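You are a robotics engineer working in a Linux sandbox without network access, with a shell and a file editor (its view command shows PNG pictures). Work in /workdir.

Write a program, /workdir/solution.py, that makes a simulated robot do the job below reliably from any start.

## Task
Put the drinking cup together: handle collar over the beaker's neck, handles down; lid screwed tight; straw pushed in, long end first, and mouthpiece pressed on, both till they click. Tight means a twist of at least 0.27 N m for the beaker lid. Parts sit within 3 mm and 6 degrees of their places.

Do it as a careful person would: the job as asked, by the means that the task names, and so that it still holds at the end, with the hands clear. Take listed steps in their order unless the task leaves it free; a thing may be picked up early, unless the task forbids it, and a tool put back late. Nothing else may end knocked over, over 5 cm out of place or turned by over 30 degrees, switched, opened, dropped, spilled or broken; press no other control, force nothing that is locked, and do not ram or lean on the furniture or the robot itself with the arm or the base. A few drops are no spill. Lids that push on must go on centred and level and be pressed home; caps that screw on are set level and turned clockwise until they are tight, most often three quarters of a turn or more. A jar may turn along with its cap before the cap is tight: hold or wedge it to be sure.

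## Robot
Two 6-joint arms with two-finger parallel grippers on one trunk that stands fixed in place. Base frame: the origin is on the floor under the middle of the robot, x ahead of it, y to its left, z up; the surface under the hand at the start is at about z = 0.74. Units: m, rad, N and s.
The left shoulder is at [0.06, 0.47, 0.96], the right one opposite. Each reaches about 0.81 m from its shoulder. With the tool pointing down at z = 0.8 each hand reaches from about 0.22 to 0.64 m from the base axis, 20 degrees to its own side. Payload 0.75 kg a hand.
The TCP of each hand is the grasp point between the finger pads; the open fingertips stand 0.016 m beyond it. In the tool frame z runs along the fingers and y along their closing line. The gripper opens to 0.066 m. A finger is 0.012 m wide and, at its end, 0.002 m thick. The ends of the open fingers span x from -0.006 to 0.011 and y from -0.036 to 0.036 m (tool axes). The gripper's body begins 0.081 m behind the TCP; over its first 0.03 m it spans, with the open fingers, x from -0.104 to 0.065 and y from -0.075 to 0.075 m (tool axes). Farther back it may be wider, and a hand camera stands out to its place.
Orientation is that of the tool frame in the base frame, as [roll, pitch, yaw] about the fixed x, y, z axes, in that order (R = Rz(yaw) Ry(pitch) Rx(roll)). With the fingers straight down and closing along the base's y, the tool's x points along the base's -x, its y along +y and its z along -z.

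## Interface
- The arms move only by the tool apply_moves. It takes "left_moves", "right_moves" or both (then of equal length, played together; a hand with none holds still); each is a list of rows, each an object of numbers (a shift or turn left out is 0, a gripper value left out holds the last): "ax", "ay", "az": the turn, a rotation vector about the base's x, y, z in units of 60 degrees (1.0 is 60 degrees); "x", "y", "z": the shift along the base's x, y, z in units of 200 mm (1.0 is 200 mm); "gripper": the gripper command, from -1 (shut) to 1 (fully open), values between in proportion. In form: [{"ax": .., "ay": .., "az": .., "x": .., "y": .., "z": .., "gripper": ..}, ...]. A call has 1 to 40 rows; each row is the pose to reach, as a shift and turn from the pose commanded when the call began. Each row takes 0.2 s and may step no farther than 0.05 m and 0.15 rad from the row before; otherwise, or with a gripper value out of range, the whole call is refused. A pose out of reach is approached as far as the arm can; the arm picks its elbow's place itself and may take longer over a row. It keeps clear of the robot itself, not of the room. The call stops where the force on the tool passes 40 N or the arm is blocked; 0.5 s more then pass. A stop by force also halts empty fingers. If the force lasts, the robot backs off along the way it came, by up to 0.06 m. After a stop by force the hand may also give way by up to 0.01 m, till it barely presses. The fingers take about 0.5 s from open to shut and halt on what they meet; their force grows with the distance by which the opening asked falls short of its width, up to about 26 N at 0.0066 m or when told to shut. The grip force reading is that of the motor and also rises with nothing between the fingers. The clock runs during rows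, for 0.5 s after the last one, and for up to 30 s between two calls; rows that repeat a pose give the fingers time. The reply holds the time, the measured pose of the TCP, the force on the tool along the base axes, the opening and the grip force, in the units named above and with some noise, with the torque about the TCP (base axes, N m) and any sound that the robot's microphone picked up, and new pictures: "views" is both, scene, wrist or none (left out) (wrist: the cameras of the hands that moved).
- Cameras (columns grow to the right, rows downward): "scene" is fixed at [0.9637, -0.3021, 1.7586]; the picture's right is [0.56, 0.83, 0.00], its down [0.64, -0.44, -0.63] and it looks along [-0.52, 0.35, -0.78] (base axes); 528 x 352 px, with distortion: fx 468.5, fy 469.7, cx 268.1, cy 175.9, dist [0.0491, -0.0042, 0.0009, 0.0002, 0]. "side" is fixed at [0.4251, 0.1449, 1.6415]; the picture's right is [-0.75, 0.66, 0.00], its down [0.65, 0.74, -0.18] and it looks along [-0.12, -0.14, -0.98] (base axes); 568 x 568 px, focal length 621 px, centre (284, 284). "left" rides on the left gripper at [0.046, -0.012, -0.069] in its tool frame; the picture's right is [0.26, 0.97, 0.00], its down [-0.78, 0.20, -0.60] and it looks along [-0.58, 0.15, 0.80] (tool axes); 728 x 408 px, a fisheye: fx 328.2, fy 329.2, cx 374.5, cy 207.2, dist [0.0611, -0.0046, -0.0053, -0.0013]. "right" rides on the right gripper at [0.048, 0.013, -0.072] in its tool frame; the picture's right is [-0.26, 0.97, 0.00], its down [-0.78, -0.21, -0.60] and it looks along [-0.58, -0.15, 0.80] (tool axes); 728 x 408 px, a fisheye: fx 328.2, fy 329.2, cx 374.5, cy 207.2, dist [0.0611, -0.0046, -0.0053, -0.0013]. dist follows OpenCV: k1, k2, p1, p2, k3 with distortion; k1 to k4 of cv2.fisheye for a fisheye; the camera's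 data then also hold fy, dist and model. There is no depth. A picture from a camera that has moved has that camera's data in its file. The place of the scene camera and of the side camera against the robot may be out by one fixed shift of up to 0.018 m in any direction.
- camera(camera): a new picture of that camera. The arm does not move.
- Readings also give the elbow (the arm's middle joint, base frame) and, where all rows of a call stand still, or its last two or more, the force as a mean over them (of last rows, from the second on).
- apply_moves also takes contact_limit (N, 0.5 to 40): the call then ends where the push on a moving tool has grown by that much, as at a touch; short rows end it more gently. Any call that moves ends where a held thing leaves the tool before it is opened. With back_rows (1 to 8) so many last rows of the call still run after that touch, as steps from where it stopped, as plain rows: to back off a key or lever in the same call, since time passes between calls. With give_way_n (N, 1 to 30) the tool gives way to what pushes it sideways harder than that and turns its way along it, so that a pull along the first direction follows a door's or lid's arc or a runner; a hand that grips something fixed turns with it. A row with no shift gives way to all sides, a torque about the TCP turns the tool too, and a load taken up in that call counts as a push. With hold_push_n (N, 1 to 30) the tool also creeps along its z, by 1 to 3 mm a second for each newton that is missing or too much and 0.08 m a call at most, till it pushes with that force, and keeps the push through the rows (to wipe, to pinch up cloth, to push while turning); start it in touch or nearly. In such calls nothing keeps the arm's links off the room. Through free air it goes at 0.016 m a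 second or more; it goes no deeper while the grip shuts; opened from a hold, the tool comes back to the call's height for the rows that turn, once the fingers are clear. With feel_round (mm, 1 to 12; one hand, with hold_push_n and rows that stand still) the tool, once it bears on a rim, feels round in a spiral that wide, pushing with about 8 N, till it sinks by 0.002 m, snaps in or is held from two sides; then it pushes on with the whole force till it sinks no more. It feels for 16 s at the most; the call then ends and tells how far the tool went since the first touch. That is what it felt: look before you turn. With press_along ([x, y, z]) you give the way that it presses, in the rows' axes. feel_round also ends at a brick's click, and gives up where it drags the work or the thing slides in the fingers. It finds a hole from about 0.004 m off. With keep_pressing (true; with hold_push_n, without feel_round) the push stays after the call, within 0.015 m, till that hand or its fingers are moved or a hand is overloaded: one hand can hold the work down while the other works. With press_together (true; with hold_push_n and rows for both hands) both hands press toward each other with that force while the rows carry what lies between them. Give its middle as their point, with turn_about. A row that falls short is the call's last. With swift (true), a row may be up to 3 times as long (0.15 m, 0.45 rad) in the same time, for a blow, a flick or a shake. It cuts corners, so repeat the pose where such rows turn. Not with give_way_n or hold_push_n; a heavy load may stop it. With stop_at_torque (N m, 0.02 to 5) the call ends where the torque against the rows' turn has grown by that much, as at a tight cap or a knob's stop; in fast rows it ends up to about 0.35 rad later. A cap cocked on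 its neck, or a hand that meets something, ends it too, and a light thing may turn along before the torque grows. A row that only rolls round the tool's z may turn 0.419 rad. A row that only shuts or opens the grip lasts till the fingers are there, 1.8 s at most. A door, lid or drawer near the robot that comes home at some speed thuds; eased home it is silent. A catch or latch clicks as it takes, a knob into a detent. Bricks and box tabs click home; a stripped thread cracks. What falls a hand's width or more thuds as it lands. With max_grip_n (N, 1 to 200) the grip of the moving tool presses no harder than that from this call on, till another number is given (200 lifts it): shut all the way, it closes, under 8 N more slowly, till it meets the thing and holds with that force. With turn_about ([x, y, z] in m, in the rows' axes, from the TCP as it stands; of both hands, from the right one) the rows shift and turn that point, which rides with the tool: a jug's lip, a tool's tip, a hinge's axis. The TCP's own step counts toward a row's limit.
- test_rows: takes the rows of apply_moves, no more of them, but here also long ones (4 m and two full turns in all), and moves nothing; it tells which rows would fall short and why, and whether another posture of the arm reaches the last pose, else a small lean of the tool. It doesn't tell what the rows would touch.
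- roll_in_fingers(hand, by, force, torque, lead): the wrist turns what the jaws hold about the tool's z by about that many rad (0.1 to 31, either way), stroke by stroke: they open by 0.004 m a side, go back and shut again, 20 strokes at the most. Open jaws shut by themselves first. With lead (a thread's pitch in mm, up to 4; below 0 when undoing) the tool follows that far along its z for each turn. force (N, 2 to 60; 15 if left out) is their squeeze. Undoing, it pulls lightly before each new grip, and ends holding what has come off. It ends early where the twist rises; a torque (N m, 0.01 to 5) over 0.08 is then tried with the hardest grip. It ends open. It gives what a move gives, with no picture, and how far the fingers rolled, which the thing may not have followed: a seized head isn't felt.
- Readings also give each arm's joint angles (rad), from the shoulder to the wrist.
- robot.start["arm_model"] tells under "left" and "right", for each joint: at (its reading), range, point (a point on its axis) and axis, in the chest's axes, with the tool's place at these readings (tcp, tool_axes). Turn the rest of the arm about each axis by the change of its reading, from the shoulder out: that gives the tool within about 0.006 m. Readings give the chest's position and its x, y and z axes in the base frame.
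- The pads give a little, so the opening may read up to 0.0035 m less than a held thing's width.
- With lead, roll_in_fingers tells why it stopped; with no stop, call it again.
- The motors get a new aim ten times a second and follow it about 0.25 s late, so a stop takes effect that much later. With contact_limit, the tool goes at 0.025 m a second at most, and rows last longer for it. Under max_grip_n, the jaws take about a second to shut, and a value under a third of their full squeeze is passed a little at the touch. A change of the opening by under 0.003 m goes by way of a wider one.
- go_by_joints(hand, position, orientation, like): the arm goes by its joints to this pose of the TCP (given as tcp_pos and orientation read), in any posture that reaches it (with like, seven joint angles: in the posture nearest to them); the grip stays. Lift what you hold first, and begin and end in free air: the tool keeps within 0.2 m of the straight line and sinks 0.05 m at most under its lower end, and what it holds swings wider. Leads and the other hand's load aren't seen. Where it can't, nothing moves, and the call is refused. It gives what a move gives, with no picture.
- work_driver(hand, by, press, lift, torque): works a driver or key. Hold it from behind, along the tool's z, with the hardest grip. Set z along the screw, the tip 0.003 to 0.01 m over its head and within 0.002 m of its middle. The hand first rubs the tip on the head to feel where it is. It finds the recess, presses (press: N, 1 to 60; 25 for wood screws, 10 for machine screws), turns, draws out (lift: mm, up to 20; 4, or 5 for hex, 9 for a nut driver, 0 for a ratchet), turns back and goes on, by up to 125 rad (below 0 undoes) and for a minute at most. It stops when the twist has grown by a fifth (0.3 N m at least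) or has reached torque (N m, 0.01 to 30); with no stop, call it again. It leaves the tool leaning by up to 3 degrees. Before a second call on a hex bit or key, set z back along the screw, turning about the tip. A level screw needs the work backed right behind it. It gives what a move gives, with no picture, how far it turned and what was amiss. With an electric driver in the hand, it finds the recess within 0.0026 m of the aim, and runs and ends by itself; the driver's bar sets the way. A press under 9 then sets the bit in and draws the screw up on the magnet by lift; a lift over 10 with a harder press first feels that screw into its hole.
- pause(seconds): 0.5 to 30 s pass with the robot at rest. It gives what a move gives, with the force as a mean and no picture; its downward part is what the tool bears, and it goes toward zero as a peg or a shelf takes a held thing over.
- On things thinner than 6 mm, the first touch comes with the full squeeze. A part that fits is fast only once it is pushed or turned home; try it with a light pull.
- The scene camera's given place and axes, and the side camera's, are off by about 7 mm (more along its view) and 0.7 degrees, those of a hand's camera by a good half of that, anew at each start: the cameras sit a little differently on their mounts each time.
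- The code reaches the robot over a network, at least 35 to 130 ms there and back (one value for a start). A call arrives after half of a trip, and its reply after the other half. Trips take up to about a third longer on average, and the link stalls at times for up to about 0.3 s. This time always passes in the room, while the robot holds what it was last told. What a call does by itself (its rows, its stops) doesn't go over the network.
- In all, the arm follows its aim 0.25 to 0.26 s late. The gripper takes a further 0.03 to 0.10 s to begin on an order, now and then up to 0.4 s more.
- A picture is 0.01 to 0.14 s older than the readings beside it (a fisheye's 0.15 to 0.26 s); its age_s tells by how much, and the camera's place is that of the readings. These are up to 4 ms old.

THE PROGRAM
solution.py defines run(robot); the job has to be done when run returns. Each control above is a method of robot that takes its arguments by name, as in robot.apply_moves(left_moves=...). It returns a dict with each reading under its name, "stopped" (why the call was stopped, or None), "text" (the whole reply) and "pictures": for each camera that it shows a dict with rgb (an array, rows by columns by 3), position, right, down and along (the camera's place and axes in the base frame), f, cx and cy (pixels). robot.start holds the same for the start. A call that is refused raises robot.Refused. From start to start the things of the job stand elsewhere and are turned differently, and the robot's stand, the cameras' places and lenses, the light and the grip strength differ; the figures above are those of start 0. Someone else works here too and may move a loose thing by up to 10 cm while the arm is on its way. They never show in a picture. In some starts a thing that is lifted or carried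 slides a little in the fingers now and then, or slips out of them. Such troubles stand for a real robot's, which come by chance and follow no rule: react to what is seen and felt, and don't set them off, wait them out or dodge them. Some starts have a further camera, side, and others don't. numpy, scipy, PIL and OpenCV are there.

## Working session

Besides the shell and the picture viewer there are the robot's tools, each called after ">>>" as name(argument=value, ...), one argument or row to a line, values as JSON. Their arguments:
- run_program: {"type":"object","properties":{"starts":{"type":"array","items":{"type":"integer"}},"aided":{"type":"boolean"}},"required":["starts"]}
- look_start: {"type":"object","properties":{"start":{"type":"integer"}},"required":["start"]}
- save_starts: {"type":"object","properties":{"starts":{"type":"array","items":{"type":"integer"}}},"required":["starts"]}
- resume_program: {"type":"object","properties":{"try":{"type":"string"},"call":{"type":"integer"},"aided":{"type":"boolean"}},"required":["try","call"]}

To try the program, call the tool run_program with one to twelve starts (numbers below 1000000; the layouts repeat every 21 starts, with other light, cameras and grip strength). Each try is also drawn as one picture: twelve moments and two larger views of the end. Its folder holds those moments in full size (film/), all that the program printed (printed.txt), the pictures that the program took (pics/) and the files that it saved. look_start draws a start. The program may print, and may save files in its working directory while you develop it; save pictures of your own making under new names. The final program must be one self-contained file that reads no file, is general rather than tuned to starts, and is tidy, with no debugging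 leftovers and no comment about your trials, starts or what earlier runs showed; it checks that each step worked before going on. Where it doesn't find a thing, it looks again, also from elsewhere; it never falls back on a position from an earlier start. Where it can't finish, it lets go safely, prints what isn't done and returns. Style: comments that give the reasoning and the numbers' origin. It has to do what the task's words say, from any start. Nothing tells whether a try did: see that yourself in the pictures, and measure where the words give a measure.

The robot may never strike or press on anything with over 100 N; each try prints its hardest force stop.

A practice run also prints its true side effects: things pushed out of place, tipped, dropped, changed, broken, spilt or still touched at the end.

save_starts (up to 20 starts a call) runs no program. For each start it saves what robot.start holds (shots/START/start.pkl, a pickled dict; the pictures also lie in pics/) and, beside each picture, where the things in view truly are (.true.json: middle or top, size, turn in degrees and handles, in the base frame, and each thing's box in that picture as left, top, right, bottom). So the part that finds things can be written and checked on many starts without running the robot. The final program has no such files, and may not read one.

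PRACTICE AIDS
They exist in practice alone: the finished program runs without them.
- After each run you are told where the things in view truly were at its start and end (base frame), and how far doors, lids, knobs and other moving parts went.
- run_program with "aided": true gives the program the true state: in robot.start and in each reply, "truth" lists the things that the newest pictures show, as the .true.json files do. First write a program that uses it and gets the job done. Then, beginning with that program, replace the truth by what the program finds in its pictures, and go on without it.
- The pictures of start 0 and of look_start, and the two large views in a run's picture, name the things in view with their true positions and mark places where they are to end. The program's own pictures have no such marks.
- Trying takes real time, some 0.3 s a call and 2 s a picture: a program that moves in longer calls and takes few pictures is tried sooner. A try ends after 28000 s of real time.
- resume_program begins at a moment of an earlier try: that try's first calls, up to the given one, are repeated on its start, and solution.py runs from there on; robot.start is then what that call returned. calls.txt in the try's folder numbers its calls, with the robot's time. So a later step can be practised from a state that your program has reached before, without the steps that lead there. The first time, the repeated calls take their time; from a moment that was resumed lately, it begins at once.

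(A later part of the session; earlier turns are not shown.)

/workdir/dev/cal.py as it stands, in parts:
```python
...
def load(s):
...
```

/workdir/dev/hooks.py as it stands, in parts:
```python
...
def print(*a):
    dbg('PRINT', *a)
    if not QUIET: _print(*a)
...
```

```bash
cd /workdir && cat src/60_plan.py src/65_hands.py
```

```text
# ---------------------------------------------------------------------------------------------
# Choosing grasps
# ---------------------------------------------------------------------------------------------

def lattice(x, y, z):
    """Points all through a box (limits in mm), about 15 mm apart."""
    return np.array(list(itertools.product(*[np.linspace(a, b, int((b - a) / 15) + 2) for a, b in (x, y, z)]))) * MM


def hand_boxes(gap):
    """The hand with its fingers at this opening, as boxes (tool axes, mm)."""
    sections = np.array(FINGER_SECTIONS[::-1])
    cuts = np.array([np.interp([-66, -42, -22, -8, 4, 15.3], sections[:, 0], column) for column in sections.T]).T
    return list(HAND_BOXES) + [(back[1:3], np.sort(side * (np.array([front[3], back[4]]) + gap / MM / 2)),
                                (back[0], front[0])) for back, front in zip(cuts, cuts[1:]) for side in (1, -1)]


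def clearance(pose, gap, points):
    """The least distance from a hand at `pose` to these points."""
    boxes = np.array(hand_boxes(gap)) * MM
    local = carry(inverse(pose), points)[:, None]
    return norm(np.maximum(np.maximum(boxes[..., 0] - local, local - boxes[..., 1]), 0)).min()


def thinned(points):
    return points[np.unique(np.floor(points / (8 * MM)), axis=0, return_index=True)[1]]


BODY_POINTS = np.vstack([lattice(*limits) for limits in HAND_BOXES])
HAND_POINTS = np.vstack([lattice(*limits) for limits in hand_boxes(OPEN)])
CLOUDS = {name: thinned(points) for name, points in POINTS.items()}


class Grasp:
    """A way to hold a thing: `tool` is the tool's pose in the thing's axes.

    The pads close across `width` at `point`, which lies at `pad` in the tool's axes (all mm).
    The closing line is level, square to `yaw`, and the fingers lean about it by `pitch` (degrees).
    A grasp that is not `final` serves to bring the thing nearer, but not to fit it."""

    def __init__(self, point, pad, width, yaw, pitch, cost=0.0, final=True):
        rotation = turn(yaw * DEG * EZ) @ turn((np.pi - pitch * DEG) * EY)
        self.tool = make_pose((point - rotation @ pad) * MM, rotation)
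        self.width, self.final = width * MM, final
        self.opening = min(self.width + 24 * MM, OPEN)
        self.cost = cost + (pitch / 45) ** 2


# The collar's ring is wider than the jaws open, so it is held across a handle. Where the handles
# lie awkwardly for that, one finger goes into the ring and the other behind a handle.
GRASPS = {
    "beaker": [Grasp((0, 0, 93), (2, 0, 10), 53, 0, pitch) for pitch in range(0, 61, 15)],
    "collar": [Grasp((-49, 0, 56), (2, 0, 6), 22, yaw, pitch, yaw / 180)
               for yaw in (0, 180) for pitch in range(-45, 46, 15)]
    + [Grasp((-46.7, 0, 56), (2, 0, 8), 39, yaw, pitch, final=False)
       for yaw in (90, -90) for pitch in range(-45, 61, 15)],
    "lid": [Grasp((0, 0, 11), (1, 0, 8), 61.8, 0, pitch) for pitch in range(0, 61, 15)],
    "straw": [Grasp((0, 0, 119), (2.5, 0, 8), 8, 0, pitch, abs(pitch) / 60) for pitch in range(-60, 91, 10)],
    "mouthpiece": [Grasp((0, 0, 10), (2.5, 0, 10), 14.8, 0, pitch) for pitch in range(-60, 91, 10)],
}
# For screwing, the lid's axis is the wrist's, and the fingertips stay 6 mm clear of the collar.
SCREWING = Grasp((0, 0, 13), (0, 0, 8.5), 61.8, 0, 0)
LIFT = 45 * MM  # Takes the fingers off any part, and the straw out of the holder.

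Plan = namedtuple("Plan", "cost arm grasp start goal", defaults=(np.inf, None, None, None, None))


def obstacles(world, *but):
    """Points on all that stands about, except the named things."""
    far = [[0, 0, 0]]  # So that there always is one.
    return np.vstack([far, world.clutter] + [
        carry(world.pose(name), CLOUDS[name]) for name, parent in world.parents.items()
        if name not in but and name not in world.missing and parent not in world.arms])


def tool_for(pose, grasp):
    """The tool's pose on a thing, raised a little if a fingertip would dig into the table."""
    tool = pose @ grasp.tool
    tips = carry(tool, np.array([[-2.3, 0, 15.3], [7.9, 0, 15.3]]) * MM)
    return shifted(tool, max(TABLE + 1 * MM - tips[:, 2].min(), 0) * EZ)


def easiest(arm, grasp, poses, rise, points):
    """Of these poses of a thing, the one in which the arm best holds it and lifts it by `rise`."""
    poses = [pose for pose in poses if abs(pose[2, :3] @ grasp.tool[:3, 1]) < 0.3]  # Jaws about level.
    tools = [tool_for(pose, grasp) for pose in poses]
    strains = [max(arm.strain(tool), arm.strain(shifted(tool, rise * EZ))) + 10 * abs(tool[2, 1])
               + 0.1 * angle_between(tool[:3, 1], np.cross(EZ, tool[:3, 3] - arm.shoulder)) for tool in tools]
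    best = np.inf, None
    for i in np.argsort(strains):
        if strains[i] >= best[0]:
            break
        room = min(clearance(tools[i], grasp.opening, points),
                   clearance(shifted(tools[i], rise * EZ), grasp.opening, points),
                   carry(tools[i], BODY_POINTS)[:, 2].min() - TABLE)
        cost = strains[i] + max(2.5 - room / (10 * MM), 0) ** 2
        if room > 3 * MM and cost < best[0]:
            best = cost, poses[i]
    return best


def plan(world, name, pose, goals=None, arms=None, grasps=None):
    """The cheapest way to take a thing from `pose` (None: it is in the hand) to its seat on the
    cup, or to one of the `goals` on the table."""
    fitting = goals is None
    if fitting:
        goals = all_round(shifted(world.pose("beaker"), SEAT[name] * EZ))
    rise = max(ENTRY[name] - SEAT[name] + 20 * MM, LIFT) if fitting else LIFT
    here = obstacles(world, name, world.parents[name], *world.riders(name), *world.riders("beaker"))
    there = obstacles(world, name, *world.riders(name), *(["beaker"] + world.riders("beaker")) * fitting)
    tree = KDTree(there)
    goals = [goal for goal in goals if tree.query(carry(goal, CLOUDS[name]))[0].min() > 12 * MM]
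    best = Plan()
    for arm, grasp in itertools.product(arms or world.arms.values(), grasps or GRASPS[name]):
        if grasp.cost < best.cost and (grasp.final or not fitting):
            taking, start = (0, None) if pose is None else easiest(
                arm, grasp, all_round(pose, 2 if name == "collar" else 24), LIFT, here)
            if grasp.cost + taking < best.cost:
                leaving, goal = easiest(arm, grasp, goals, rise, there)
                if grasp.cost + taking + leaving < best.cost:
                    best = Plan(grasp.cost + taking + leaving, arm, grasp, start, goal)
    return best


def screwing_strain(arm, place):
    return arm.strain(arm.down([place[0], place[1], TABLE + ENTRY["lid"] + 10 * MM + LIFT]))


def elbow_room(world, name, place):
    """How far from `place` the table is free of other things. Tall ones count as nearer, since
    the hand reaches out over its load."""
    points = obstacles(world, name, *world.riders(name))
    return (norm(points[:, :2] - place[:2]) - 55 * MM * (points[:, 2] > TABLE + 0.14)).min()


def free_spots(world, name):
    """Places on the table with room for a thing, those first that suit both arms best."""
    spots = np.array(list(itertools.product(np.arange(0.26, 0.47, 0.02), np.arange(-0.2, 0.21, 0.02))))
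    costs = []
    for spot in spots:
        reaches = [norm(spot - arm.shoulder[:2]) for arm in world.arms.values()]
        costs.append(min(screwing_strain(arm, spot) for arm in world.arms.values())
                     + 10 * max(max(reaches) - 0.57, 0) + 2 * norm(spot - world.place(name)[:2])
                     + (max(0.1 - elbow_room(world, name, spot), 0) / 0.02) ** 2)
    return spots[np.argsort(costs)]


def plan_stopover(world, name, pose, **limits):
    """The cheapest way to set a thing down so that it can be fitted from there."""
    best = Plan()
    spots = free_spots(world, name)
    spots = [spots[0]] + [spot for spot in spots if norm(spot - spots[0]) > 0.1][:1]
    for spot, tip in itertools.product(spots, RESTS[name]):
        for yaw in range(0, 360 if tip else 180 if name == "collar" else 1, 30):
            stop = resting(name, spot, yaw * DEG, tip)
            first = plan(world, name, pose, all_round(stop, 2 if name == "collar" else 24), **limits)
            if first.cost < best.cost:
                cost = first.cost + plan(world, name, stop).cost
                best = first._replace(cost=cost) if cost < best.cost else best
    return best


# ---------------------------------------------------------------------------------------------
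# Moving about, looking and handling
# ---------------------------------------------------------------------------------------------

# Places (x, distance to the hand's own side) that, looked at in turn, cover the work area.
SURVEY = ((0.42, 0.05), (0.55, 0.0), (0.5, 0.28), (0.3, 0.2))


class Hands:
    """What both hands do whatever the part."""

    def __init__(self, robot):
        self.robot = robot
        self.world = World(robot)
        self.arms = list(self.world.arms.values())
        self.grasp = None  # Of the thing that is in a hand.

    def other(self, arm):
        return self.arms[1 - self.arms.index(arm)]

    def way(self, arm, target, points):
        """The lowest poses over the hand and over its target between which it swings clear."""
        tree = KDTree(points)
        load = np.vstack([[15 * MM * EZ]] + [carry(inverse(arm.pose()) @ self.world.pose(part), CLOUDS[part])
                                             for name in self.world.riders(arm.name)
                                             for part in [name] + self.world.riders(name)])

        def room(pose):
            return min(clearance(pose, arm.gap, points), tree.query(carry(pose, load))[0].min(),
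                       carry(pose, np.vstack([load, BODY_POINTS]))[:, 2].min() - TABLE)

        for height in np.arange(min(arm.pose()[2, 3], target[2, 3]), TABLE + 0.38, 0.02):
            ends = [arm.raised(pose, height) for pose in (arm.pose(), target)]
            joints = [arm.joints if height <= arm.pose()[2, 3] else arm.joints_for(ends[0]), arm.joints_for(ends[1])]
            if all(q is not None for q in joints):
                # The arm sags by a centimetre on its way, and things are known to about another.
                if all(room(arm.pose_at(q)) > 25 * MM for q in np.linspace(*joints, 16)):
                    return ends
        return None

    def travel(self, arm, target, may_ask=True):
        """Goes up, across and down to a pose; the other hand makes way if it has to."""
        other = self.other(arm)
        other_hand = carry(other.pose(), HAND_POINTS)
        ends = self.way(arm, target, obstacles(self.world))
        if ends is None:
            raise Setback(f"the {arm.name} hand finds no clear way")
        joints = [arm.joints] + [arm.joints_for(pose) for pose in (*ends, target)]
        joints = [q for q in joints if q is not None]
        poses = [arm.pose_at(q) for pair in zip(joints, joints[1:]) for q in np.linspace(*pair, 8)]
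        poses += [shifted(pose, -0.1 * EZ) for pose in poses]  # Where its load hangs, or it goes next.
        if may_ask and min(clearance(pose, OPEN, other_hand) for pose in poses) < 35 * MM:
            self.park(other)
        if ends[0][2, 3] > arm.pose()[2, 3] + 3 * MM:
            arm.move(ends[0])
        arm.swing(ends[1])
        if ends[1] is not target:
            arm.move(target)

    def park(self, arm):
        self.travel(arm, arm.down([0.3, -0.3 * arm.side, TABLE + 0.28], 10 * DEG), may_ask=False)

    def watch(self, arm, point, avoid=(), distance=0.2, tilt=30):
        """Aims a hand's camera at a point, if it can from about that distance and with that lean
        (degrees), and clear of the poses `avoid` that the other hand is going to take."""
        points = np.vstack([obstacles(self.world)] + [carry(pose, HAND_POINTS) for pose in avoid])
        views = []
        for farther, leaning, aside in itertools.product(np.arange(0, 0.22, 0.03), (-15, 0, 15, 30), (0, -25, 25)):
            pose = arm.down(point, leaning * DEG, bearing(point - arm.shoulder) + aside * DEG)
            pose = shifted(pose, point - carry(pose @ arm.mount, (distance + farther) * EZ))
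            views.append((arm.strain(pose) + farther / 0.1 + abs(aside) / 100 + abs(leaning - tilt) / 40, pose))
        for cost, pose in sorted(views, key=lambda view: view[0]):
            hand = carry(pose, HAND_POINTS)
            # The robot's trunk and base plate end at about x = 0.17.
            clear_of_robot = (hand[:, 0] > 0.19 - 0.5 * np.maximum(abs(hand[:, 1]) - 0.1, 0)).all()
            if cost < 12 and clear_of_robot and hand[:, 2].min() > TABLE + 0.11 and clearance(pose, OPEN, points) > 0.04:
                self.travel(arm, pose, may_ask=not len(avoid))
                return True
        return False

    def view(self, arm, place):
        """Looks down on a place on the table, and on what lies around it."""
        if self.watch(arm, np.array([place[0], place[1], TABLE + 0.08]), distance=0.32, tilt=0):
            return self.world.look(arm)[0][arm.name]
        return None

    def calibrate(self, arm):
        """Finds where the hand's camera truly sits, and the colour that grey has in its pictures."""
        first = self.robot.start["pictures"][arm.name]
        axes = Rotation.from_matrix(np.c_[first["right"], first["down"], first["along"]]).as_matrix()
        given = inverse(arm.read_pose) @ make_pose(first["position"], axes)
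        shots, gaps = [first], [arm.gap]
        for place in ([0.27, -0.12 * arm.side, TABLE + 0.29], [0.3, -0.25 * arm.side, TABLE + 0.29]):
            arm.swing(arm.down(place, 0, 0.3 * arm.side))
            for opening in (8 * MM, 35 * MM, OPEN):
                arm.jaws(opening)
                shots.append(self.robot.camera(camera=arm.name)["pictures"][arm.name])
                gaps.append(arm.gap)
            arm.grey = np.median(shots[-1]["rgb"][:200, 150:550].reshape(-1, 3), 0)  # Mostly table.
            arm.mount, share = find_mount([Picture(shot, None, given, arm.grey) for shot in shots], gaps)
            if share > 0.55:  # Otherwise the fingers stood out too little: try another background.
                break
        self.world.look(arm, data={arm.name: shots[-1]})

    def hints(self, name):
        """Places where the fixed cameras show a patch of the thing's colour."""
        for camera in [camera for camera in ("side", "scene") if camera in self.robot.start["pictures"]]:
            data = self.robot.camera(camera=camera)["pictures"][camera]
            pose = make_pose(data["position"], np.c_[data["right"], data["down"], data["along"]])
            grey = np.median(data["rgb"].reshape(-1, 3), 0)
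            yield from patches(Picture(data, *independent((pose, spread(0, 0), None)), np.eye(4), grey), name)[:2]

    def find(self, name):
        """Looks for a missing thing: where it last was, where the fixed cameras suggest, then all over."""
        last = [self.world.place(name)] if name in self.world.poses else []
        everywhere = [(x, y * side) for x, y in SURVEY for side in (1, -1)]
        for place in itertools.chain(last, self.hints(name), everywhere):
            for arm in sorted(self.arms, key=lambda arm: arm.side * place[1]):
                if not self.world.riders(arm.name) and arm.side * place[1] < 0.15:
                    self.view(arm, place)
                if name not in self.world.missing:
                    return
        raise Setback(f"the {name} is nowhere to be seen")

    def grip(self, name, arm, grasp, start):
        """Closes the jaws on a thing, looking again and again on the way, as it may be moved."""
        world = self.world
        planned = world.pose(name)
        facing = inverse(planned) @ start

        def target():
            world.look(arm)
            change = difference(planned, world.pose(name))
            if name not in world.seen or norm(change[:3]) > 25 * MM or norm(change[3:]) > 15 * DEG:
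                world.missing |= {name} - world.seen
                raise Setback(f"the {name} isn't where it was")
            return tool_for(world.pose(name) @ facing, grasp)

        self.travel(arm, shifted(tool_for(start, grasp), LIFT * EZ))
        if abs(arm.gap - grasp.opening) > 2 * MM:
            arm.jaws(grasp.opening)
        arm.move(shifted(target(), 25 * MM * EZ), 8 * MM)
        tool = target()
        arm.settle(shifted(tool, 19 * MM * EZ), tolerance=min((grasp.opening - grasp.width) / 6, 1.5 * MM))
        if arm.move(tool, 5 * MM) > BLOCKED + 1 * MM:
            raise Setback(f"the fingers didn't get round the {name}")
        arm.settle(target(), tolerance=1.2 * MM, tries=3)
        arm.jaws(0)
        # The pads give by up to 3.5 mm; a wider part next to the place aimed at will do as well.
        if not grasp.width - 4.5 * MM < arm.gap < grasp.width + 10 * MM:
            arm.jaws(grasp.opening)
            raise Setback(f"the jaws missed the {name}")
        self.grasp = grasp

    def take(self, name, chosen):
        world, arm = self.world, chosen.arm
        self.grip(name, arm, chosen.grasp, chosen.start)
        pads = 8 * MM * EZ - carry(inverse(arm.pose()), world.place(name))
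        world.put(name, world.pose(name), arm.name, spread(1.5 * MM, 2.5 * DEG, lever=pads))
        arm.move(shifted(arm.pose(), (LIFT - 5 * MM) * EZ), 6 * MM)
        self.look_holding(name, arm)

    def look_holding(self, name, *arms):
        arm = self.world.arms[self.world.parents[name]]
        self.world.look(*arms)
        if name in self.world.missing or self.world.parents[name] != arm.name:
            raise Setback(f"the {name} isn't in the fingers as it was")

    def held_as(self, name):
        """The limits on a plan for a thing that is in a hand already."""
        grasp = copy.copy(self.grasp)
        grasp.tool = inverse(self.world.poses[name])
        return {"arms": [self.world.arms[self.world.parents[name]]], "grasps": [grasp]}

    def let_go(self, arm):
        arm.play([arm.slack()])
        arm.jaws(self.grasp.opening)
        arm.move(arm.raised(arm.pose(), arm.pose()[2, 3] + LIFT - 5 * MM), 8 * MM)

    def set_down(self, name, goal):
        """Puts what a hand holds on the table, about as `goal` has it."""
        world, arm = self.world, self.world.arms[self.world.parents[name]]
        self.travel(arm, shifted(goal, 30 * MM * EZ) @ inverse(world.poses[name]))
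        self.look_holding(name, arm)
        tool = goal @ inverse(world.poses[name])
        arm.settle(shifted(tool, 12 * MM * EZ), tolerance=3 * MM)
        arm.move(shifted(tool, -2 * MM * EZ), 3 * MM)  # A little too deep, to be sure that it stands.
        world.put(name, goal, None, on_table(3 * MM, 3 * DEG))
        self.let_go(arm)
        world.look(arm)
```

```bash
cd /workdir && cat src/70_job.py dev/hooks.py dev/mk.sh dev/sum.sh dev/pl.py dev/lay.py
```

```text
# ---------------------------------------------------------------------------------------------
# The job
# ---------------------------------------------------------------------------------------------

# The twist (N m) to be read at the wrist: the 0.27 asked for, the joint's own friction of about
# 0.03, and three times the reading's noise.
TIGHT = 0.42
AWKWARD = 6  # A plan that costs more has a joint near its end or under a centimetre of room.


class Job(Hands):
    def __init__(self, robot):
        super().__init__(robot)
        self.fast = set()  # Parts that were felt to be tight or heard to click.

    def begin(self):
        for arm in self.arms:
            self.calibrate(arm)
        views = [(arm, self.view(arm, (x, -y * arm.side)), arm.joints) for arm in self.arms for x, y in SURVEY[1:3]]
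        self.world.clutter = find_clutter(self.world, views)

    def on_cup(self, name, slack):
        """Whether a part is centred and level on the cup, at most `slack` over its seat."""
        if self.world.parents.get(name) != "beaker" or name in self.world.missing:
            return False
        pose = self.world.poses[name]
        middle = carry(pose, 100 * MM * EZ if name == "straw" else MOUTH[name])
        return norm(middle[:2]) < 2.8 * MM and lean(pose) < 5 * DEG and -3 * MM < pose[2, 3] - SEAT[name] < slack

    def undone(self):
        return [name for name in SEAT if not (self.on_cup(name, 2.5 * MM) and (name == "collar" or name in self.fast))]

    def advance(self):
        """Does the next thing that the state of the parts calls for."""
        world, name = self.world, self.undone()[0]
        in_hand = [held for arm in self.arms for held in world.riders(arm.name)]
        source = world.parents.get(name, "holder" if name in IN_HOLDER else None)
        lost = [thing for thing in ("beaker", source, name) if thing in world.missing]
        if lost:
            self.find(lost[0])
        elif in_hand:
            self.deliver(in_hand[0], in_hand[0] == name)
        elif "lid" not in self.fast and not self.well_placed():
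            self.move_beaker()
        elif name != "collar" and self.on_cup(name, ENTRY[name] - SEAT[name] - 2 * MM):
            self.screw() if name == "lid" else self.press_again(name)
        else:
            self.fetch(name)

    def well_placed(self):
        """Whether a hand can turn the lid from straight above, and the handles have room."""
        place = self.world.place("beaker")
        return (min(screwing_strain(arm, place) for arm in self.arms) < 1
                and elbow_room(self.world, "beaker", place) > 55 * MM)

    def beaker_goals(self):
        return [pose for spot in free_spots(self.world, "beaker")[:3] for pose in all_round(resting("beaker", spot))]

    def move_beaker(self):
        chosen = plan(self.world, "beaker", self.world.pose("beaker"), self.beaker_goals())
        if chosen.arm is None:
            raise Setback("no hand can take the beaker")
        self.take("beaker", chosen)

    def fetch(self, name):
        self.fast.discard(name)
        chosen = plan(self.world, name, self.world.pose(name))
        if chosen.cost > AWKWARD:
            stopover = plan_stopover(self.world, name, self.world.pose(name))
            chosen = stopover if stopover.cost < chosen.cost else chosen
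        if chosen.arm is None:
            self.world.missing.add(name)  # Its pose may be misjudged.
            raise Setback(f"no hand can take the {name} as it lies")
        self.take(name, chosen)

    def deliver(self, name, its_turn):
        """Fits the part that is in a hand, or sets it down if it can't be fitted as it is held."""
        world, held = self.world, self.held_as(name)
        chosen = plan(world, name, None, **held) if its_turn else Plan()
        if chosen.cost < 2 * AWKWARD:
            self.fit(name, chosen.arm, chosen.goal)
            return
        if name == "beaker":
            chosen = plan(world, name, None, self.beaker_goals(), **held)
        else:
            chosen = plan_stopover(world, name, None, **held)
        if chosen.arm is None:
            raise Setback(f"there is nowhere to put the {name}")
        self.set_down(name, chosen.goal)

    def over_cup(self, name, height):
        """The tool's pose that has the part upright on the cup's axis, its underside at `height`."""
        part, cup = self.world.pose(name), self.world.pose("beaker")
        goal = make_pose(carry(cup, height * EZ), turn_onto(part[:3, 2], EZ) @ part[:3, :3])
        # The straw and the mouthpiece go into what is there, even if that is a little off the axis.
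        below = {"straw": "lid", "mouthpiece": "straw"}.get(name, "beaker")
        goal[:2, 3] = carry(self.world.pose(below), HEIGHT[below] * EZ)[:2]
        return goal @ inverse(self.world.poses[name])

    def look_at_cup(self, name):
        before = self.world.place("beaker")
        self.look_holding(name, *self.arms)
        if "beaker" in self.world.missing or norm(self.world.place("beaker") - before) > 20 * MM:
            raise Setback("the cup isn't where it was")

    def fit(self, name, arm, goal):
        """Lines a part up over the cup, with the other hand watching from the side, and lowers it."""
        world = self.world
        seat = goal @ inverse(world.poses[name])
        above = shifted(seat, (ENTRY[name] - SEAT[name] + 20 * MM) * EZ)
        # With the long straw, the hand's own camera sees the cup only from a little short of it.
        short = shifted(above, 60 * MM * unit(above[:3, 0] * [1, 1, 0])) if name == "straw" else above
        self.travel(arm, short if arm.strain(short) < arm.strain(above) + 1 else above)
        self.watch(self.other(arm), carry(goal, MOUTH[name] + (ENTRY[name] - SEAT[name]) * EZ), [seat, above, short])
        self.look_at_cup(name)
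        arm.move(self.over_cup(name, ENTRY[name] + 18 * MM))
        arm.heard = ""
        for _ in range(4):
            if self.enter(name, arm):
                break
            arm.move(self.over_cup(name, ENTRY[name] + 10 * MM), 5 * MM)
        else:
            raise Setback(f"the {name} won't go on")
        # The lid comes to rest on its thread, up to 5 mm over its seat.
        arm.move(self.over_cup(name, SEAT[name] + (3 * MM if name == "lid" else 0)), 4 * MM)
        if name in IN_HOLDER:
            self.press(name, arm)
        self.leave(name, arm, world.pose(name))

    def enter(self, name, arm):
        """Tries to start a part on its way; the arm's softness keeps a miss down to a few newtons."""
        world = self.world
        for look in range(4):
            self.look_at_cup(name)
            tool, mouth = self.over_cup(name, ENTRY[name] + 6 * MM), carry(world.poses[name], MOUTH[name])
            miss = carry(tool, mouth) - carry(arm.pose(), mouth)
            if look and norm(miss[:2]) < 0.6 * MM and lean(world.pose(name)) < 1.5 * DEG:
                break
            arm.settle(tool, mouth)
        depth = 7 * MM if name in ("lid", "mouthpiece") else 11 * MM
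        arm.move(self.over_cup(name, ENTRY[name] - depth), 2.5 * MM)
        world.loosen(name, 2)
        world.loosen("beaker", 2)
        self.look_at_cup(name)
        mouth = carry(world.pose(name), MOUTH[name]) - MOUTH[name] - world.place("beaker")
        return mouth[2] < ENTRY[name] - depth / 2 and norm(mouth[:2]) < 3 * MM and lean(world.pose(name)) < 6 * DEG

    def press(self, name, arm):
        """Presses harder step by step until the part clicks."""
        for aim in [arm.pressing(force) for force in (3, 6, 9, 12, 15, 18)]:
            if not ("snap" in arm.heard or "click" in arm.heard):
                arm.play([(arm.aim + aim) / 2, aim])
        if "snap" in arm.heard or "click" in arm.heard:
            self.fast.add(name)
        arm.play([arm.slack()])

    def press_again(self, name):
        """For a part that has found its place but hasn't clicked."""
        chosen = plan(self.world, name, self.world.pose(name))
        if chosen.arm is None:
            raise Setback(f"no hand can press the {name} home")
        self.grip(name, chosen.arm, chosen.grasp, chosen.start)
        chosen.arm.heard = ""
        self.press(name, chosen.arm)
        self.leave(name, chosen.arm, self.world.pose(name))

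    def leave(self, name, arm, pose):
        """Lets go of a part on the cup and looks where it has come to rest."""
        lever = 100 * MM * EZ if name == "straw" else MOUTH[name]
        self.world.put(name, pose, "beaker", spread(2 * MM, 2 * DEG, lever=lever))
        self.world.loosen("beaker", 3)
        self.let_go(arm)
        self.world.look(*self.arms)

    def screw(self):
        """One stroke on the lid, of up to five sixths of a turn."""
        world = self.world
        arm = min(self.arms, key=lambda arm: screwing_strain(arm, world.place("lid")))
        joints = arm.joints_for(arm.down(world.place("lid") + SCREWING.tool[:3, 3]))
        if joints is None:
            raise Setback("no hand can turn the lid")
        joints[5] = -2.7 * arm.side  # The wrist, wound back.
        tool = arm.pose_at(joints)
        self.travel(arm, shifted(tool, LIFT * EZ))
        self.watch(self.other(arm), world.place("lid"), all_round(tool, 12) + [arm.pose()])
        self.grip("lid", arm, SCREWING, tool @ inverse(SCREWING.tool))
        tight = self.stroke(arm)
        self.leave("lid", arm, world.pose("lid"))
        # A lid that jams askew or rubs on something gives a twist too, but stays high.
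        if tight and self.on_cup("lid", 1.5 * MM):
            self.fast.add("lid")

    def stroke(self, arm):
        """Turns the wrist clockwise till it reads TIGHT or is at its end.

        Pressing the cup on the table holds it: its foot grips with 0.03 N m for each newton. The
        twist read is what passes through the thread, so a cup that turns along can't fake it."""
        light, hard = arm.pressing(17), arm.pressing(28)
        arm.play(np.linspace(arm.aim, light, 4)[1:])
        roll, stiff_steps = light[5], 0
        while roll * arm.side < 2.55:
            stiff_steps += arm.torque[2] > 0.17
            roll += (0.07 if arm.torque[2] > 0.17 else 0.3) * arm.side
            # Two short steps take a held cup from snug to tight; if they don't, it slips.
            arm.play([np.r_[(hard if stiff_steps > 3 else light)[:5], roll]])
            if arm.torque[2] > TIGHT:
                arm.play([arm.aim] * 2)
                if arm.torque[2] > TIGHT - 0.05:
                    return True
        return False

    def recover(self):
        """After a setback: stops pressing, notes what has dropped and lifts the hands clear."""
        for arm in self.arms:
            arm.swing()
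            for name in self.world.riders(arm.name):
                if arm.gap < 3 * MM:
                    self.world.put(name, resting(name, self.world.place(name), tip=RESTS[name][0]), None, on_table(0.01, 0.1))
                    self.world.missing.add(name)
            if not self.world.riders(arm.name) and arm.reply[arm.name + "_grip_force"] > 3:
                arm.jaws(min(arm.gap + 24 * MM, OPEN))
            if arm.pose()[2, 3] < TABLE + 0.16:
                arm.move(arm.raised(arm.pose(), arm.pose()[2, 3] + 30 * MM), 8 * MM)

    def inspect(self):
        """Looks at the whole cup from both sides, with the hands off it."""
        top = self.world.place("beaker") + 0.1 * EZ
        for arm in sorted(self.arms, key=lambda arm: norm(arm.pose()[:3, 3] - top)):
            self.watch(arm, top, [self.other(arm).pose()])
        for name in SEAT:
            self.world.loosen(name, 5)
        self.world.look(*self.arms)


def run(robot):
    job = Job(robot)
    job.begin()
    for _ in range(16):
        try:
            if not job.undone():
                job.inspect()
            if not job.undone():
                break
            job.advance()
        except (Setback, robot.Refused) as setback:
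            print("Setback:", setback)
            job.recover()
    for arm in job.arms:
        job.park(arm)
    print("Not done:", job.undone())
# ---- dev hooks ----
import re, os, pickle, time, traceback
np.set_printoptions(precision=1, suppress=True, linewidth=200)
_LOG = open('log.txt', 'w'); _S = {'n': 0, 'truth': {}, 'time': 0}
TN = {'beaker': 'drinking beaker', 'collar': 'handle collar', 'lid': 'beaker lid', 'straw': 'valve straw', 'mouthpiece': 'mouthpiece', 'holder': 'straw holder'}
def dbg(*a):
    a = [f'{x:.2f}' if isinstance(x, float) else x for x in a]
    _print(f"[{_S['n']} {_S['time']:.0f}s]", re.sub(r'(?<=\S) +', ' ', ' '.join(map(str, a))).replace('[ ', '[').replace('array', ''), file=_LOG); _LOG.flush()
_print = print
def print(*a):
    dbg('PRINT', *a)
    if not QUIET: _print(*a)
QUIET = True
class _Rec:
    def __init__(s, r):
        s._r = r; s.start = r.start; s.Refused = r.Refused; s.calls = []; s._note(r.start)
    def _note(s, rep):
        for t in rep.get('truth') or []: _S['truth'][t['name']] = _S.setdefault('all', {})[t['name'], str(t.get('centre'))] = dict(t, n=_S['n'])
        _S['time'] = rep.get('time', _S['time'])
    def __getattr__(s, k):
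        def f(**kw):
            _S['n'] += 1
            try: rep = getattr(s._r, k)(**kw)
            except s.Refused as e:
                dbg('REFUSED', k, e); s.calls.append((k, kw, str(e))); raise
            s._note(rep)
            c = dict(rep); c['pictures'] = {n: dict(p, rgb=cv2.imencode('.png', p['rgb'])[1]) for n, p in (rep.get('pictures') or {}).items()}
            s.calls.append((k, kw, c))
            for l in rep['text'].splitlines():
                if k != 'camera' and not l.startswith(('time', 'left_', 'right_', 'chest', 'left joints', 'right joints')): dbg('  TEXT', k, l)
            return rep
        return f
def _overlay(pic, gs):
    im = pic.rgb[..., ::-1].astype(np.uint8).copy()
    cs, _ = cv2.findContours(np.isfinite(pic.blinds).astype(np.uint8), cv2.RETR_LIST, cv2.CHAIN_APPROX_NONE); cv2.drawContours(im, cs, -1, (0, 110, 0), 1)
    for g, hid in zip(gs, covers(pic, gs)):
        T = pic.seen_from(g.world()); P, _ = pic.outline(SHAPES[g.name], T)
        for u in np.rint(pic.project(carry(T, P))).astype(int):
            if pic.within(u): im[u[1], u[0]] = (128, 0, 128) if hid[u[1], u[0]] else (0, 0, 255)
    return im
_look = World.look
def _look2(self, *arms, **kw):
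    t0 = time.process_time(); out = _look(self, *arms, **kw); pics, gs = out
    os.makedirs('ov', exist_ok=True)
    for h, p in pics.items(): cv2.imwrite(f"ov/{_S['n']:04d}_{h}.jpg", _overlay(p, [gs[n] for n in self.poses]), [1, 92, cv2.IMWRITE_JPEG_SAMPLING_FACTOR, cv2.IMWRITE_JPEG_SAMPLING_FACTOR_444])
    s = ''
    for n in self.poses:
        g = gs[n]
        if g.expected:
            s += f' {n[:3]} {g.support}/{g.expected}'
            t = _S['truth'].get(TN[n])
            if t and t['n'] >= _S['n'] - 1: s += str(np.rint((middle_of(n, self.pose(n)) - t['centre']) * 1e3).astype(int)) + (f"t{t['tilt']}/{lean(self.pose(n))/DEG:.0f}" if t['tilt'] or lean(self.pose(n)) > DEG else '')
    dbg('look', ''.join(a.name[0] for a in arms), s, 'MISSING ' + str(self.missing) if self.missing else '', f'{time.process_time()-t0:.1f}s')
    SNAPS[_S['n']] = pickle.dumps(({k: v for k, v in self.__dict__.items() if k not in ('robot', 'arms', 'pictures')}, {n: {k: v for k, v in a.__dict__.items() if k not in ('robot', 'reply')} for n, a in self.arms.items()}))
    return out
SNAPS = {}
def restore(robot, path, n):
    wd, ad = pickle.loads(pickle.load(open(f'/workdir/runs/{path}/snaps.pkl', 'rb'))[n])
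    s0, calls = pickle.load(open(f'/workdir/runs/{path}/calls.pkl', 'rb'))
    robot.start = {**s0, **robot.pause(seconds=.5)}
    w = World(robot); w.__dict__.update(wd)
    for k, a in w.arms.items(): a.__dict__.update(ad[k])
    return w
World.look = _look2
_run = run
def run(robot):
    r = _Rec(robot)
    try: _run(r)
    except Exception:
        dbg(traceback.format_exc()); _print('CRASH', traceback.format_exc()[-300:])
    finally:
        if not os.environ.get('REPLAY'): pickle.dump((robot.start, r.calls), open('calls.pkl', 'wb')); pickle.dump(SNAPS, open('snaps.pkl', 'wb'))
def tr(n):
    t = _S['truth'].get(TN[n]); return t and f"{n[:3]}{np.rint(np.array(t['centre'][:2]) * 1e3)} y{t['yaw']:.0f} t{t['tilt']} z{t['foot_top_z'][0]*1e3-740:.0f}" + ('' if t['n'] >= _S['n'] - 1 else 'OLD')
def _trace(cls, *names):
    for nm in names:
        def mk(f, nm):
            def g(self, *a, **k):
                d = [x if isinstance(x, str) else x.name if isinstance(x, Arm) else f'{x.arm.name} c{x.cost:.1f} p{180-lean(x.grasp.tool)/DEG:.0f} w{x.grasp.width*1e3:.0f}' if isinstance(x, Plan) else '' for x in a]
                dbg('>', nm, *d); r = f(self, *a, **k)
                if nm in ('enter', 'stroke', 'watch') and (nm != 'watch' or not r): dbg('<', nm, r, *([a[0].torque[2]] if nm == 'stroke' else [tr(a[0])] if nm == 'enter' else []))
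                if nm == 'leave': dbg('< leave', self.world.poses[a[0]][:3, 3] * 1e3, lean(self.world.poses[a[0]]) / DEG, tr(a[0]), tr('beaker'))
                if nm == 'press': dbg('< press', a[1].heard)
                if nm == 'take': dbg('< take gap', a[1].arm.gap * 1e3, 'lean', lean(self.world.pose(a[0])) / DEG)
                if nm == 'inspect': dbg('< inspect', *[f'{n[:3]}{self.world.poses[n][:3, 3] * 1e3}{lean(self.world.poses[n]) / DEG:.1f}' for n in SEAT])
                return r
            return g
        setattr(cls, nm, mk(getattr(cls, nm), nm))
_trace(Job, 'find', 'take', 'set_down', 'fit', 'enter', 'press', 'press_again', 'leave', 'screw', 'stroke', 'recover', 'inspect', 'watch', 'park')
_fm = find_mount
def find_mount(p, g):
    m, sh = _fm(p, g); dbg('mount', sh, difference(p[0].mount, m) * 1e3); return m, sh
if 'find_clutter' not in globals():
    def find_clutter(world, views):
        cl = []
        for t in _S['all'].values():
            if t['name'] in ('tumbler', 'travel mug', 'foam ball'):
                h = {'tumbler': 92, 'travel mug': 175, 'foam ball': 62}[t['name']]; r = 30 if 'ball' in t['name'] else 41
                cl.append(thinned(np.vstack(lathe([(r, 0), (r, h), (11, h)]))) + [*t['centre'][:2], TABLE])
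        return np.vstack(cl)
#!/bin/bash
# usage: mk.sh [extra files]  -> dev build with hooks
cd /workdir; cat src/*.py "$@" dev/hooks.py > solution.py
#!/bin/bash
# step summary of a run
grep -vE ' look |> (watch|park|enter|stroke|leave|press|recover)|stops so far|mount' /workdir/runs/$1/log.txt | cut -c1-${2:-130}
import sys,pickle,glob,time,types
sys.path.insert(0,'/workdir/dev')
exec(''.join(open(f).read() for f in sorted(glob.glob('/workdir/src/*.py'))))
from lay import things
TN = {'beaker': 'drinking beaker', 'collar': 'handle collar', 'lid': 'beaker lid', 'straw': 'valve straw', 'mouthpiece': 'mouthpiece', 'holder': 'straw holder'}
def true_world(s):
    r=types.SimpleNamespace(start=pickle.load(open(f'/workdir/shots/{s}/start.pkl','rb')))
    w=World(r); T={t['name']:t for t in things(s)}
    for n in('beaker','collar','lid'): w.put(n,resting(n,T[TN[n]]['centre'],T[TN[n]]['yaw']*DEG),None,on_table(0,0))
    yaw=bearing(np.subtract(T['mouthpiece']['centre'],T['valve straw']['centre']))
    w.put('holder',resting('holder',T['straw holder']['centre'],yaw),None,on_table(0,0))
    for n,p in IN_HOLDER.items(): w.put(n,w.pose('holder')@make_pose(p),'holder',on_table(0,0))
    cl=[]
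    for t in things(s):
        if t['name'] in('tumbler','travel mug','foam ball'):
            h={'tumbler':92,'travel mug':175,'foam ball':62}[t['name']]; r=30 if 'ball' in t['name'] else 41
            cl.append(thinned(np.vstack(lathe([(r,0),(r,h),(11,h)])))+[*t['centre'][:2],TABLE])
    return w,np.vstack(cl)
if __name__=='__main__':
  for s in range(21):
    w,cl=true_world(s); o=f'{s:2d}'; t0=time.time()
    for n in CUP[1:]:
        goals=all_round(shifted(w.pose('beaker'),SEAT[n]*EZ))
        c,a,g,st,go=plan(w,n,goals,True)
        if a is None or c>6:
            o+=f' *{c:.0f}'; c,a,g,st,go=plan(w,n,all_round(resting(n,(.33,0))),False)
        o+=f' | {n[:3]} {c:.1f}'+(f' {a.name[0]} p{lean(g.tool)/DEG-180:.0f} w{g.width*1e3:.0f} cl{clearance(st@g.tool,g.opening,cl)*1e3:.0f}' if a else '')
    print(o,f'{time.time()-t0:.1f}s')
import json,glob,numpy as np,cv2
from mont import mont
def things(s):
    d={}
    for k in (s,s+21):
      for f in glob.glob(f'/workdir/shots/{k}/pics/*.true.json'):
        for t in json.load(open(f))['things']: d[(t['name'],round(t['centre'][0],2),round(t['centre'][1],2))]=t
    return list(d.values())
if __name__=='__main__':
  ims=[]
  for s in range(21):
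    im=np.full((300,400,3),50,np.uint8);K=450
    P=lambda p:(int(200-p[1]*K),int(300-(p[0]-.12)*K))
    for y in(.47,-.47):cv2.circle(im,P((.06,y)),int(.565*K),(110,110,110),1)
    for t in things(s):
        if 'size' not in t:continue
        col={'drinking beaker':(255,255,255),'handle collar':(200,200,0),'beaker lid':(255,80,0),'valve straw':(0,255,255),'mouthpiece':(0,120,255),'straw holder':(100,160,200),'foam ball':(255,100,255)}.get(t['name'],(0,0,255))
        c=t['centre'];z=t['size']
        if t['name'] in('handle collar','straw holder'):
            a=np.radians(t['yaw']);R=np.array([[np.cos(a),-np.sin(a)],[np.sin(a),np.cos(a)]])
            w=z[1] if 'holder' in t['name'] else .02
            cv2.polylines(im,[np.array([P(c[:2]+R@[i*z[0]/2,j*w/2]) for i,j in((1,1),(1,-1),(-1,-1),(-1,1))])],True,col)
        if t['name']!='straw holder':cv2.circle(im,P(c),int(z[1]/2*K),col,1)
    ims.append(im)
    print(s,[(t['name'][:3],t['centre'][:2]) for t in things(s) if t['name'] in('tumbler','travel mug')])
  cv2.imwrite('/tmp/a.png',mont(ims,5,1,range(21)))
```

```bash
cd /workdir && head -30 runs/014_start0/log.txt | cut -c1-220; ls runs/014_start0 runs/014_start0/ov | head -40; cat dev/mont.py
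```

```text
[7 5s] mount 0.83 [11.4 1.4 -11.3 -0.2 5.5 6.7]
[7 5s] look l bea 97/97[-5 1 0] col 127/129[-1 -3 0] lid 82/82[-2 1 0] MISSING {'holder'} 0.8s
[14 14s] mount 0.73 [-1.9 -4.5 -0.1 -8. -5.7 8.7]
[14 14s] look r bea 40/40[-3 2 0] col 36/37[-2 1 0] hol 56/56[-5 1 -4] str 47/58[-5 2 0] mou 23/25[-7 1 0]t0/2 0.6s
[14 14s] > watch left 
[16 18s] look l bea 105/105[-3 3 0] col 197/199[-2 1 0] hol 56/56[-5 2 -4] str 0/2[-5 2 0] 0.2s
[16 18s] > watch left 
[18 20s] look l bea 70/72[-4 2 0] col 158/159[-3 2 0] lid 94/98[-5 3 0] 0.2s
[18 20s] > watch right 
[20 22s] look r bea 78/78[-4 2 0] col 123/126[-4 3 0] lid 7/8[-5 2 0] hol 100/100[-4 2 -4] str 80/86[-4 2 0] mou 28/38[-5 2 0]t0/1 0.4s
[20 22s] > watch right 
[22 23s] look r bea 10/10[-5 2 0] hol 24/24[-5 2 -4] mou 13/14[-6 2 0] 0.2s
[22 23s] > take collar left c0.1 p0 w22
[25 27s] look l col 346/347[-4 2 0] 0.2s
[27 29s] look l col 374/374[-4 2 0] 0.2s
[30 32s] look l col 426/428[-4 2 0] 0.2s
[33 35s] look l col 223/224[-4 2 0] 0.2s
[33 35s] < take gap 20.90 lean 0.19
[33 35s] > fit collar left 
[36 40s] > watch right 
[39 42s] look lr bea 148/157[-4 1 0] col 394/412[-4 2 1] lid 126/127[-5 2 0] hol 99/99[-4 2 -4] str 159/167[-4 2 0] mou 38/46[-5 1 0] 0.4s
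[40 44s] > enter collar left
[42 44s] look lr bea 147/156[-4 2 0] col 395/414[-4 1 1] lid 128/129[-5 2 0] hol 100/100[-4 2 -4] str 156/167[-4 2 0] mou 37/46[-4 2 0] 0.5s
[48 49s] look lr bea 129/151[-4 2 0] col 374/380[-4 2 0] lid 131/131[-5 2 0] hol 98/98[-3 2 -4] str 152/160[-4 2 0] mou 37/46[-4 2 0] 0.4s
[51 52s] look lr bea 132/139[-4 2 0] col 307/313[-4 2 1]t1/1 lid 140/140[-5 2 0] hol 101/101[-3 2 -4] str 149/153[-3 2 0] mou 39/49[-4 2 0] 0.4s
[51 52s] < enter True col[393. 52.] y121 t1 z36
[52 54s] > leave collar left 
[57 58s] look lr bea 161/182[-4 2 0] col 335/336[-4 2 1] lid 124/124[-5 3 0] hol 145/145[-3 3 -4] str 191/204[-3 3 0] mou 46/53[-4 2 0] 0.4s
[57 58s] < leave [-0.1 0.2 22.8] 0.13 col[392. 52.] y121 t0 z22 bea[392. 52.] y-74 t0 z0
[57 58s] > take lid left c0.1 p0 w62
runs/014_start0:
calls.pkl
calls.txt
film
film.png
log.txt
ov
pics
printed.txt
snaps.pkl
solution.py

runs/014_start0/ov:
0007_left.jpg
0014_right.jpg
0016_left.jpg
0018_left.jpg
0020_right.jpg
0022_right.jpg
0025_left.jpg
0027_left.jpg
0030_left.jpg
0033_left.jpg
0039_left.jpg
0039_right.jpg
0042_left.jpg
0042_right.jpg
0048_left.jpg
0048_right.jpg
0051_left.jpg
0051_right.jpg
0057_left.jpg
0057_right.jpg
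0062_left.jpg
0068_left.jpg
0071_left.jpg
0073_left.jpg
0081_left.jpg
0085_left.jpg
0091_left.jpg
import sys,cv2,numpy as np
def mont(ims,cols,scale=1.0,labels=None):
    ims=[cv2.imread(i) if isinstance(i,str) else i for i in ims]
    ims=[cv2.resize(i,None,fx=scale,fy=scale,interpolation=cv2.INTER_AREA if scale<1 else cv2.INTER_CUBIC) for i in ims]
    h=max(i.shape[0] for i in ims); w=max(i.shape[1] for i in ims)
    rows=(len(ims)+cols-1)//cols
    M=np.zeros((rows*h,cols*w,3),np.uint8)
    for k,i in enumerate(ims):
        r,c=divmod(k,cols); M[r*h:r*h+i.shape[0],c*w:c*w+i.shape[1]]=i
        if labels: cv2.putText(M,str(labels[k]),(c*w+4,r*h+14),0,0.45,(0,255,255),1)
    return M
if __name__=='__main__':
    out,cols,sc=sys.argv[1],int(sys.argv[2]),float(sys.argv[3])
    fs=sys.argv[4:]
    cv2.imwrite(out,mont(fs,cols,sc,['/'.join(f.split('/')[-3::2]) for f in fs]))
```

```bash
cd /workdir && python3 dev/mont.py /tmp/a.png 2 0.9 runs/014_start0/ov/00{16,18}_left.jpg runs/014_start1/ov/00{16,18}_left.jpg runs/014_start12/ov/0018_left.jpg runs/014_start1/ov/0022_right.jpg; python3 - <<'E'
import json
for t in json.load(open('/workdir/shots/1/pics/000_scene.true.json'))['things']: print({k:v for k,v in t.items() if k!='box'})
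E
```

```text
{'name': 'drinking beaker', 'centre': [0.394, -0.024, 0.789], 'size': [0.074, 0.074, 0.098], 'yaw': 155.0, 'tilt': 0, 'foot_top_z': [0.74, 0.838]}
{'name': 'handle collar', 'centre': [0.527, 0.006, 0.771], 'size': [0.132, 0.068, 0.062], 'yaw': 115.0, 'tilt': 0, 'foot_top_z': [0.74, 0.802]}
{'name': 'beaker lid', 'centre': [0.385, 0.087, 0.753], 'size': [0.06, 0.062, 0.026], 'yaw': 100.0, 'tilt': 0, 'foot_top_z': [0.74, 0.766]}
{'name': 'valve straw', 'centre': [0.375, -0.126, 0.808], 'size': [0.013, 0.013, 0.132], 'yaw': -110.0, 'tilt': 0, 'foot_top_z': [0.742, 0.874]}
{'name': 'mouthpiece', 'centre': [0.36, -0.168, 0.778], 'size': [0.015, 0.015, 0.029], 'yaw': -110.0, 'tilt': 0, 'foot_top_z': [0.764, 0.793]}
{'name': 'straw holder', 'centre': [0.367, -0.147, 0.756], 'size': [0.076, 0.06, 0.033], 'yaw': -110.0, 'tilt': 0, 'foot_top_z': [0.74, 0.773]}
{'name': 'tumbler', 'centre': [0.445, 0.23, 0.786], 'size': [0.08, 0.078, 0.092], 'yaw': -90.0, 'tilt': 0, 'foot_top_z': [0.74, 0.832]}
{'name': 'foam ball', 'centre': [0.476, -0.301, 0.772], 'size': [0.06, 0.06, 0.06], 'yaw': -87.0, 'tilt': 91, 'foot_top_z': [0.74, 0.804]}
{'name': 'lid', 'centre': [0.58, 0.23, 0.9], 'size': [0.082, 0.082, 0.03], 'yaw': -60.0, 'tilt': 0, 'foot_top_z': [0.885, 0.915]}
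{'name': 'second target rod', 'centre': [0.552, -0.296, 0.774], 'handles': [[0.522, -0.315, 0.773]], 'moves': 'turns', 'axis': [0.02, 0.0, -1.0], 'pivot': [0.784, -0.283, 0.778], 'now': -0.0, 'shut_open': [0.0, 8.0]}
{'name': 'travel mug', 'centre': [0.58, 0.23, 0.816], 'size': [0.08, 0.078, 0.153], 'yaw': -60.0, 'tilt': 0, 'foot_top_z': [0.74, 0.893]}
{'name': 'foam ball', 'centre': [0.641, -0.187, 0.772], 'size': [0.06, 0.06, 0.06], 'yaw': -83.0, 'tilt': 92, 'foot_top_z': [0.738, 0.806]}
{'name': 'wooden peg', 'centre': [0.43, 0.4, 0.77], 'size': [0.019, 0.019, 0.06], 'yaw': -90.0, 'tilt': 0, 'foot_top_z': [0.74, 0.8]}
{'name': 'first target rod', 'centre': [0.701, -0.18, 0.774], 'handles': [[0.688, -0.198, 0.773]], 'moves': 'turns', 'axis': [0.03, 0.0, -1.0], 'pivot': [0.851, -0.162, 0.778], 'now': -0.0, 'shut_open': [0.0, 8.0]}
{'name': 'foam ball', 'centre': [0.508, -0.492, 0.773], 'size': [0.062, 0.062, 0.062], 'yaw': -75.0, 'tilt': 91, 'foot_top_z': [0.735, 0.811]}
{'name': 'wooden peg', 'centre': [0.564, 0.382, 0.776], 'size': [0.019, 0.019, 0.06], 'yaw': -90.0, 'tilt': 0, 'foot_top_z': [0.746, 0.806]}
```

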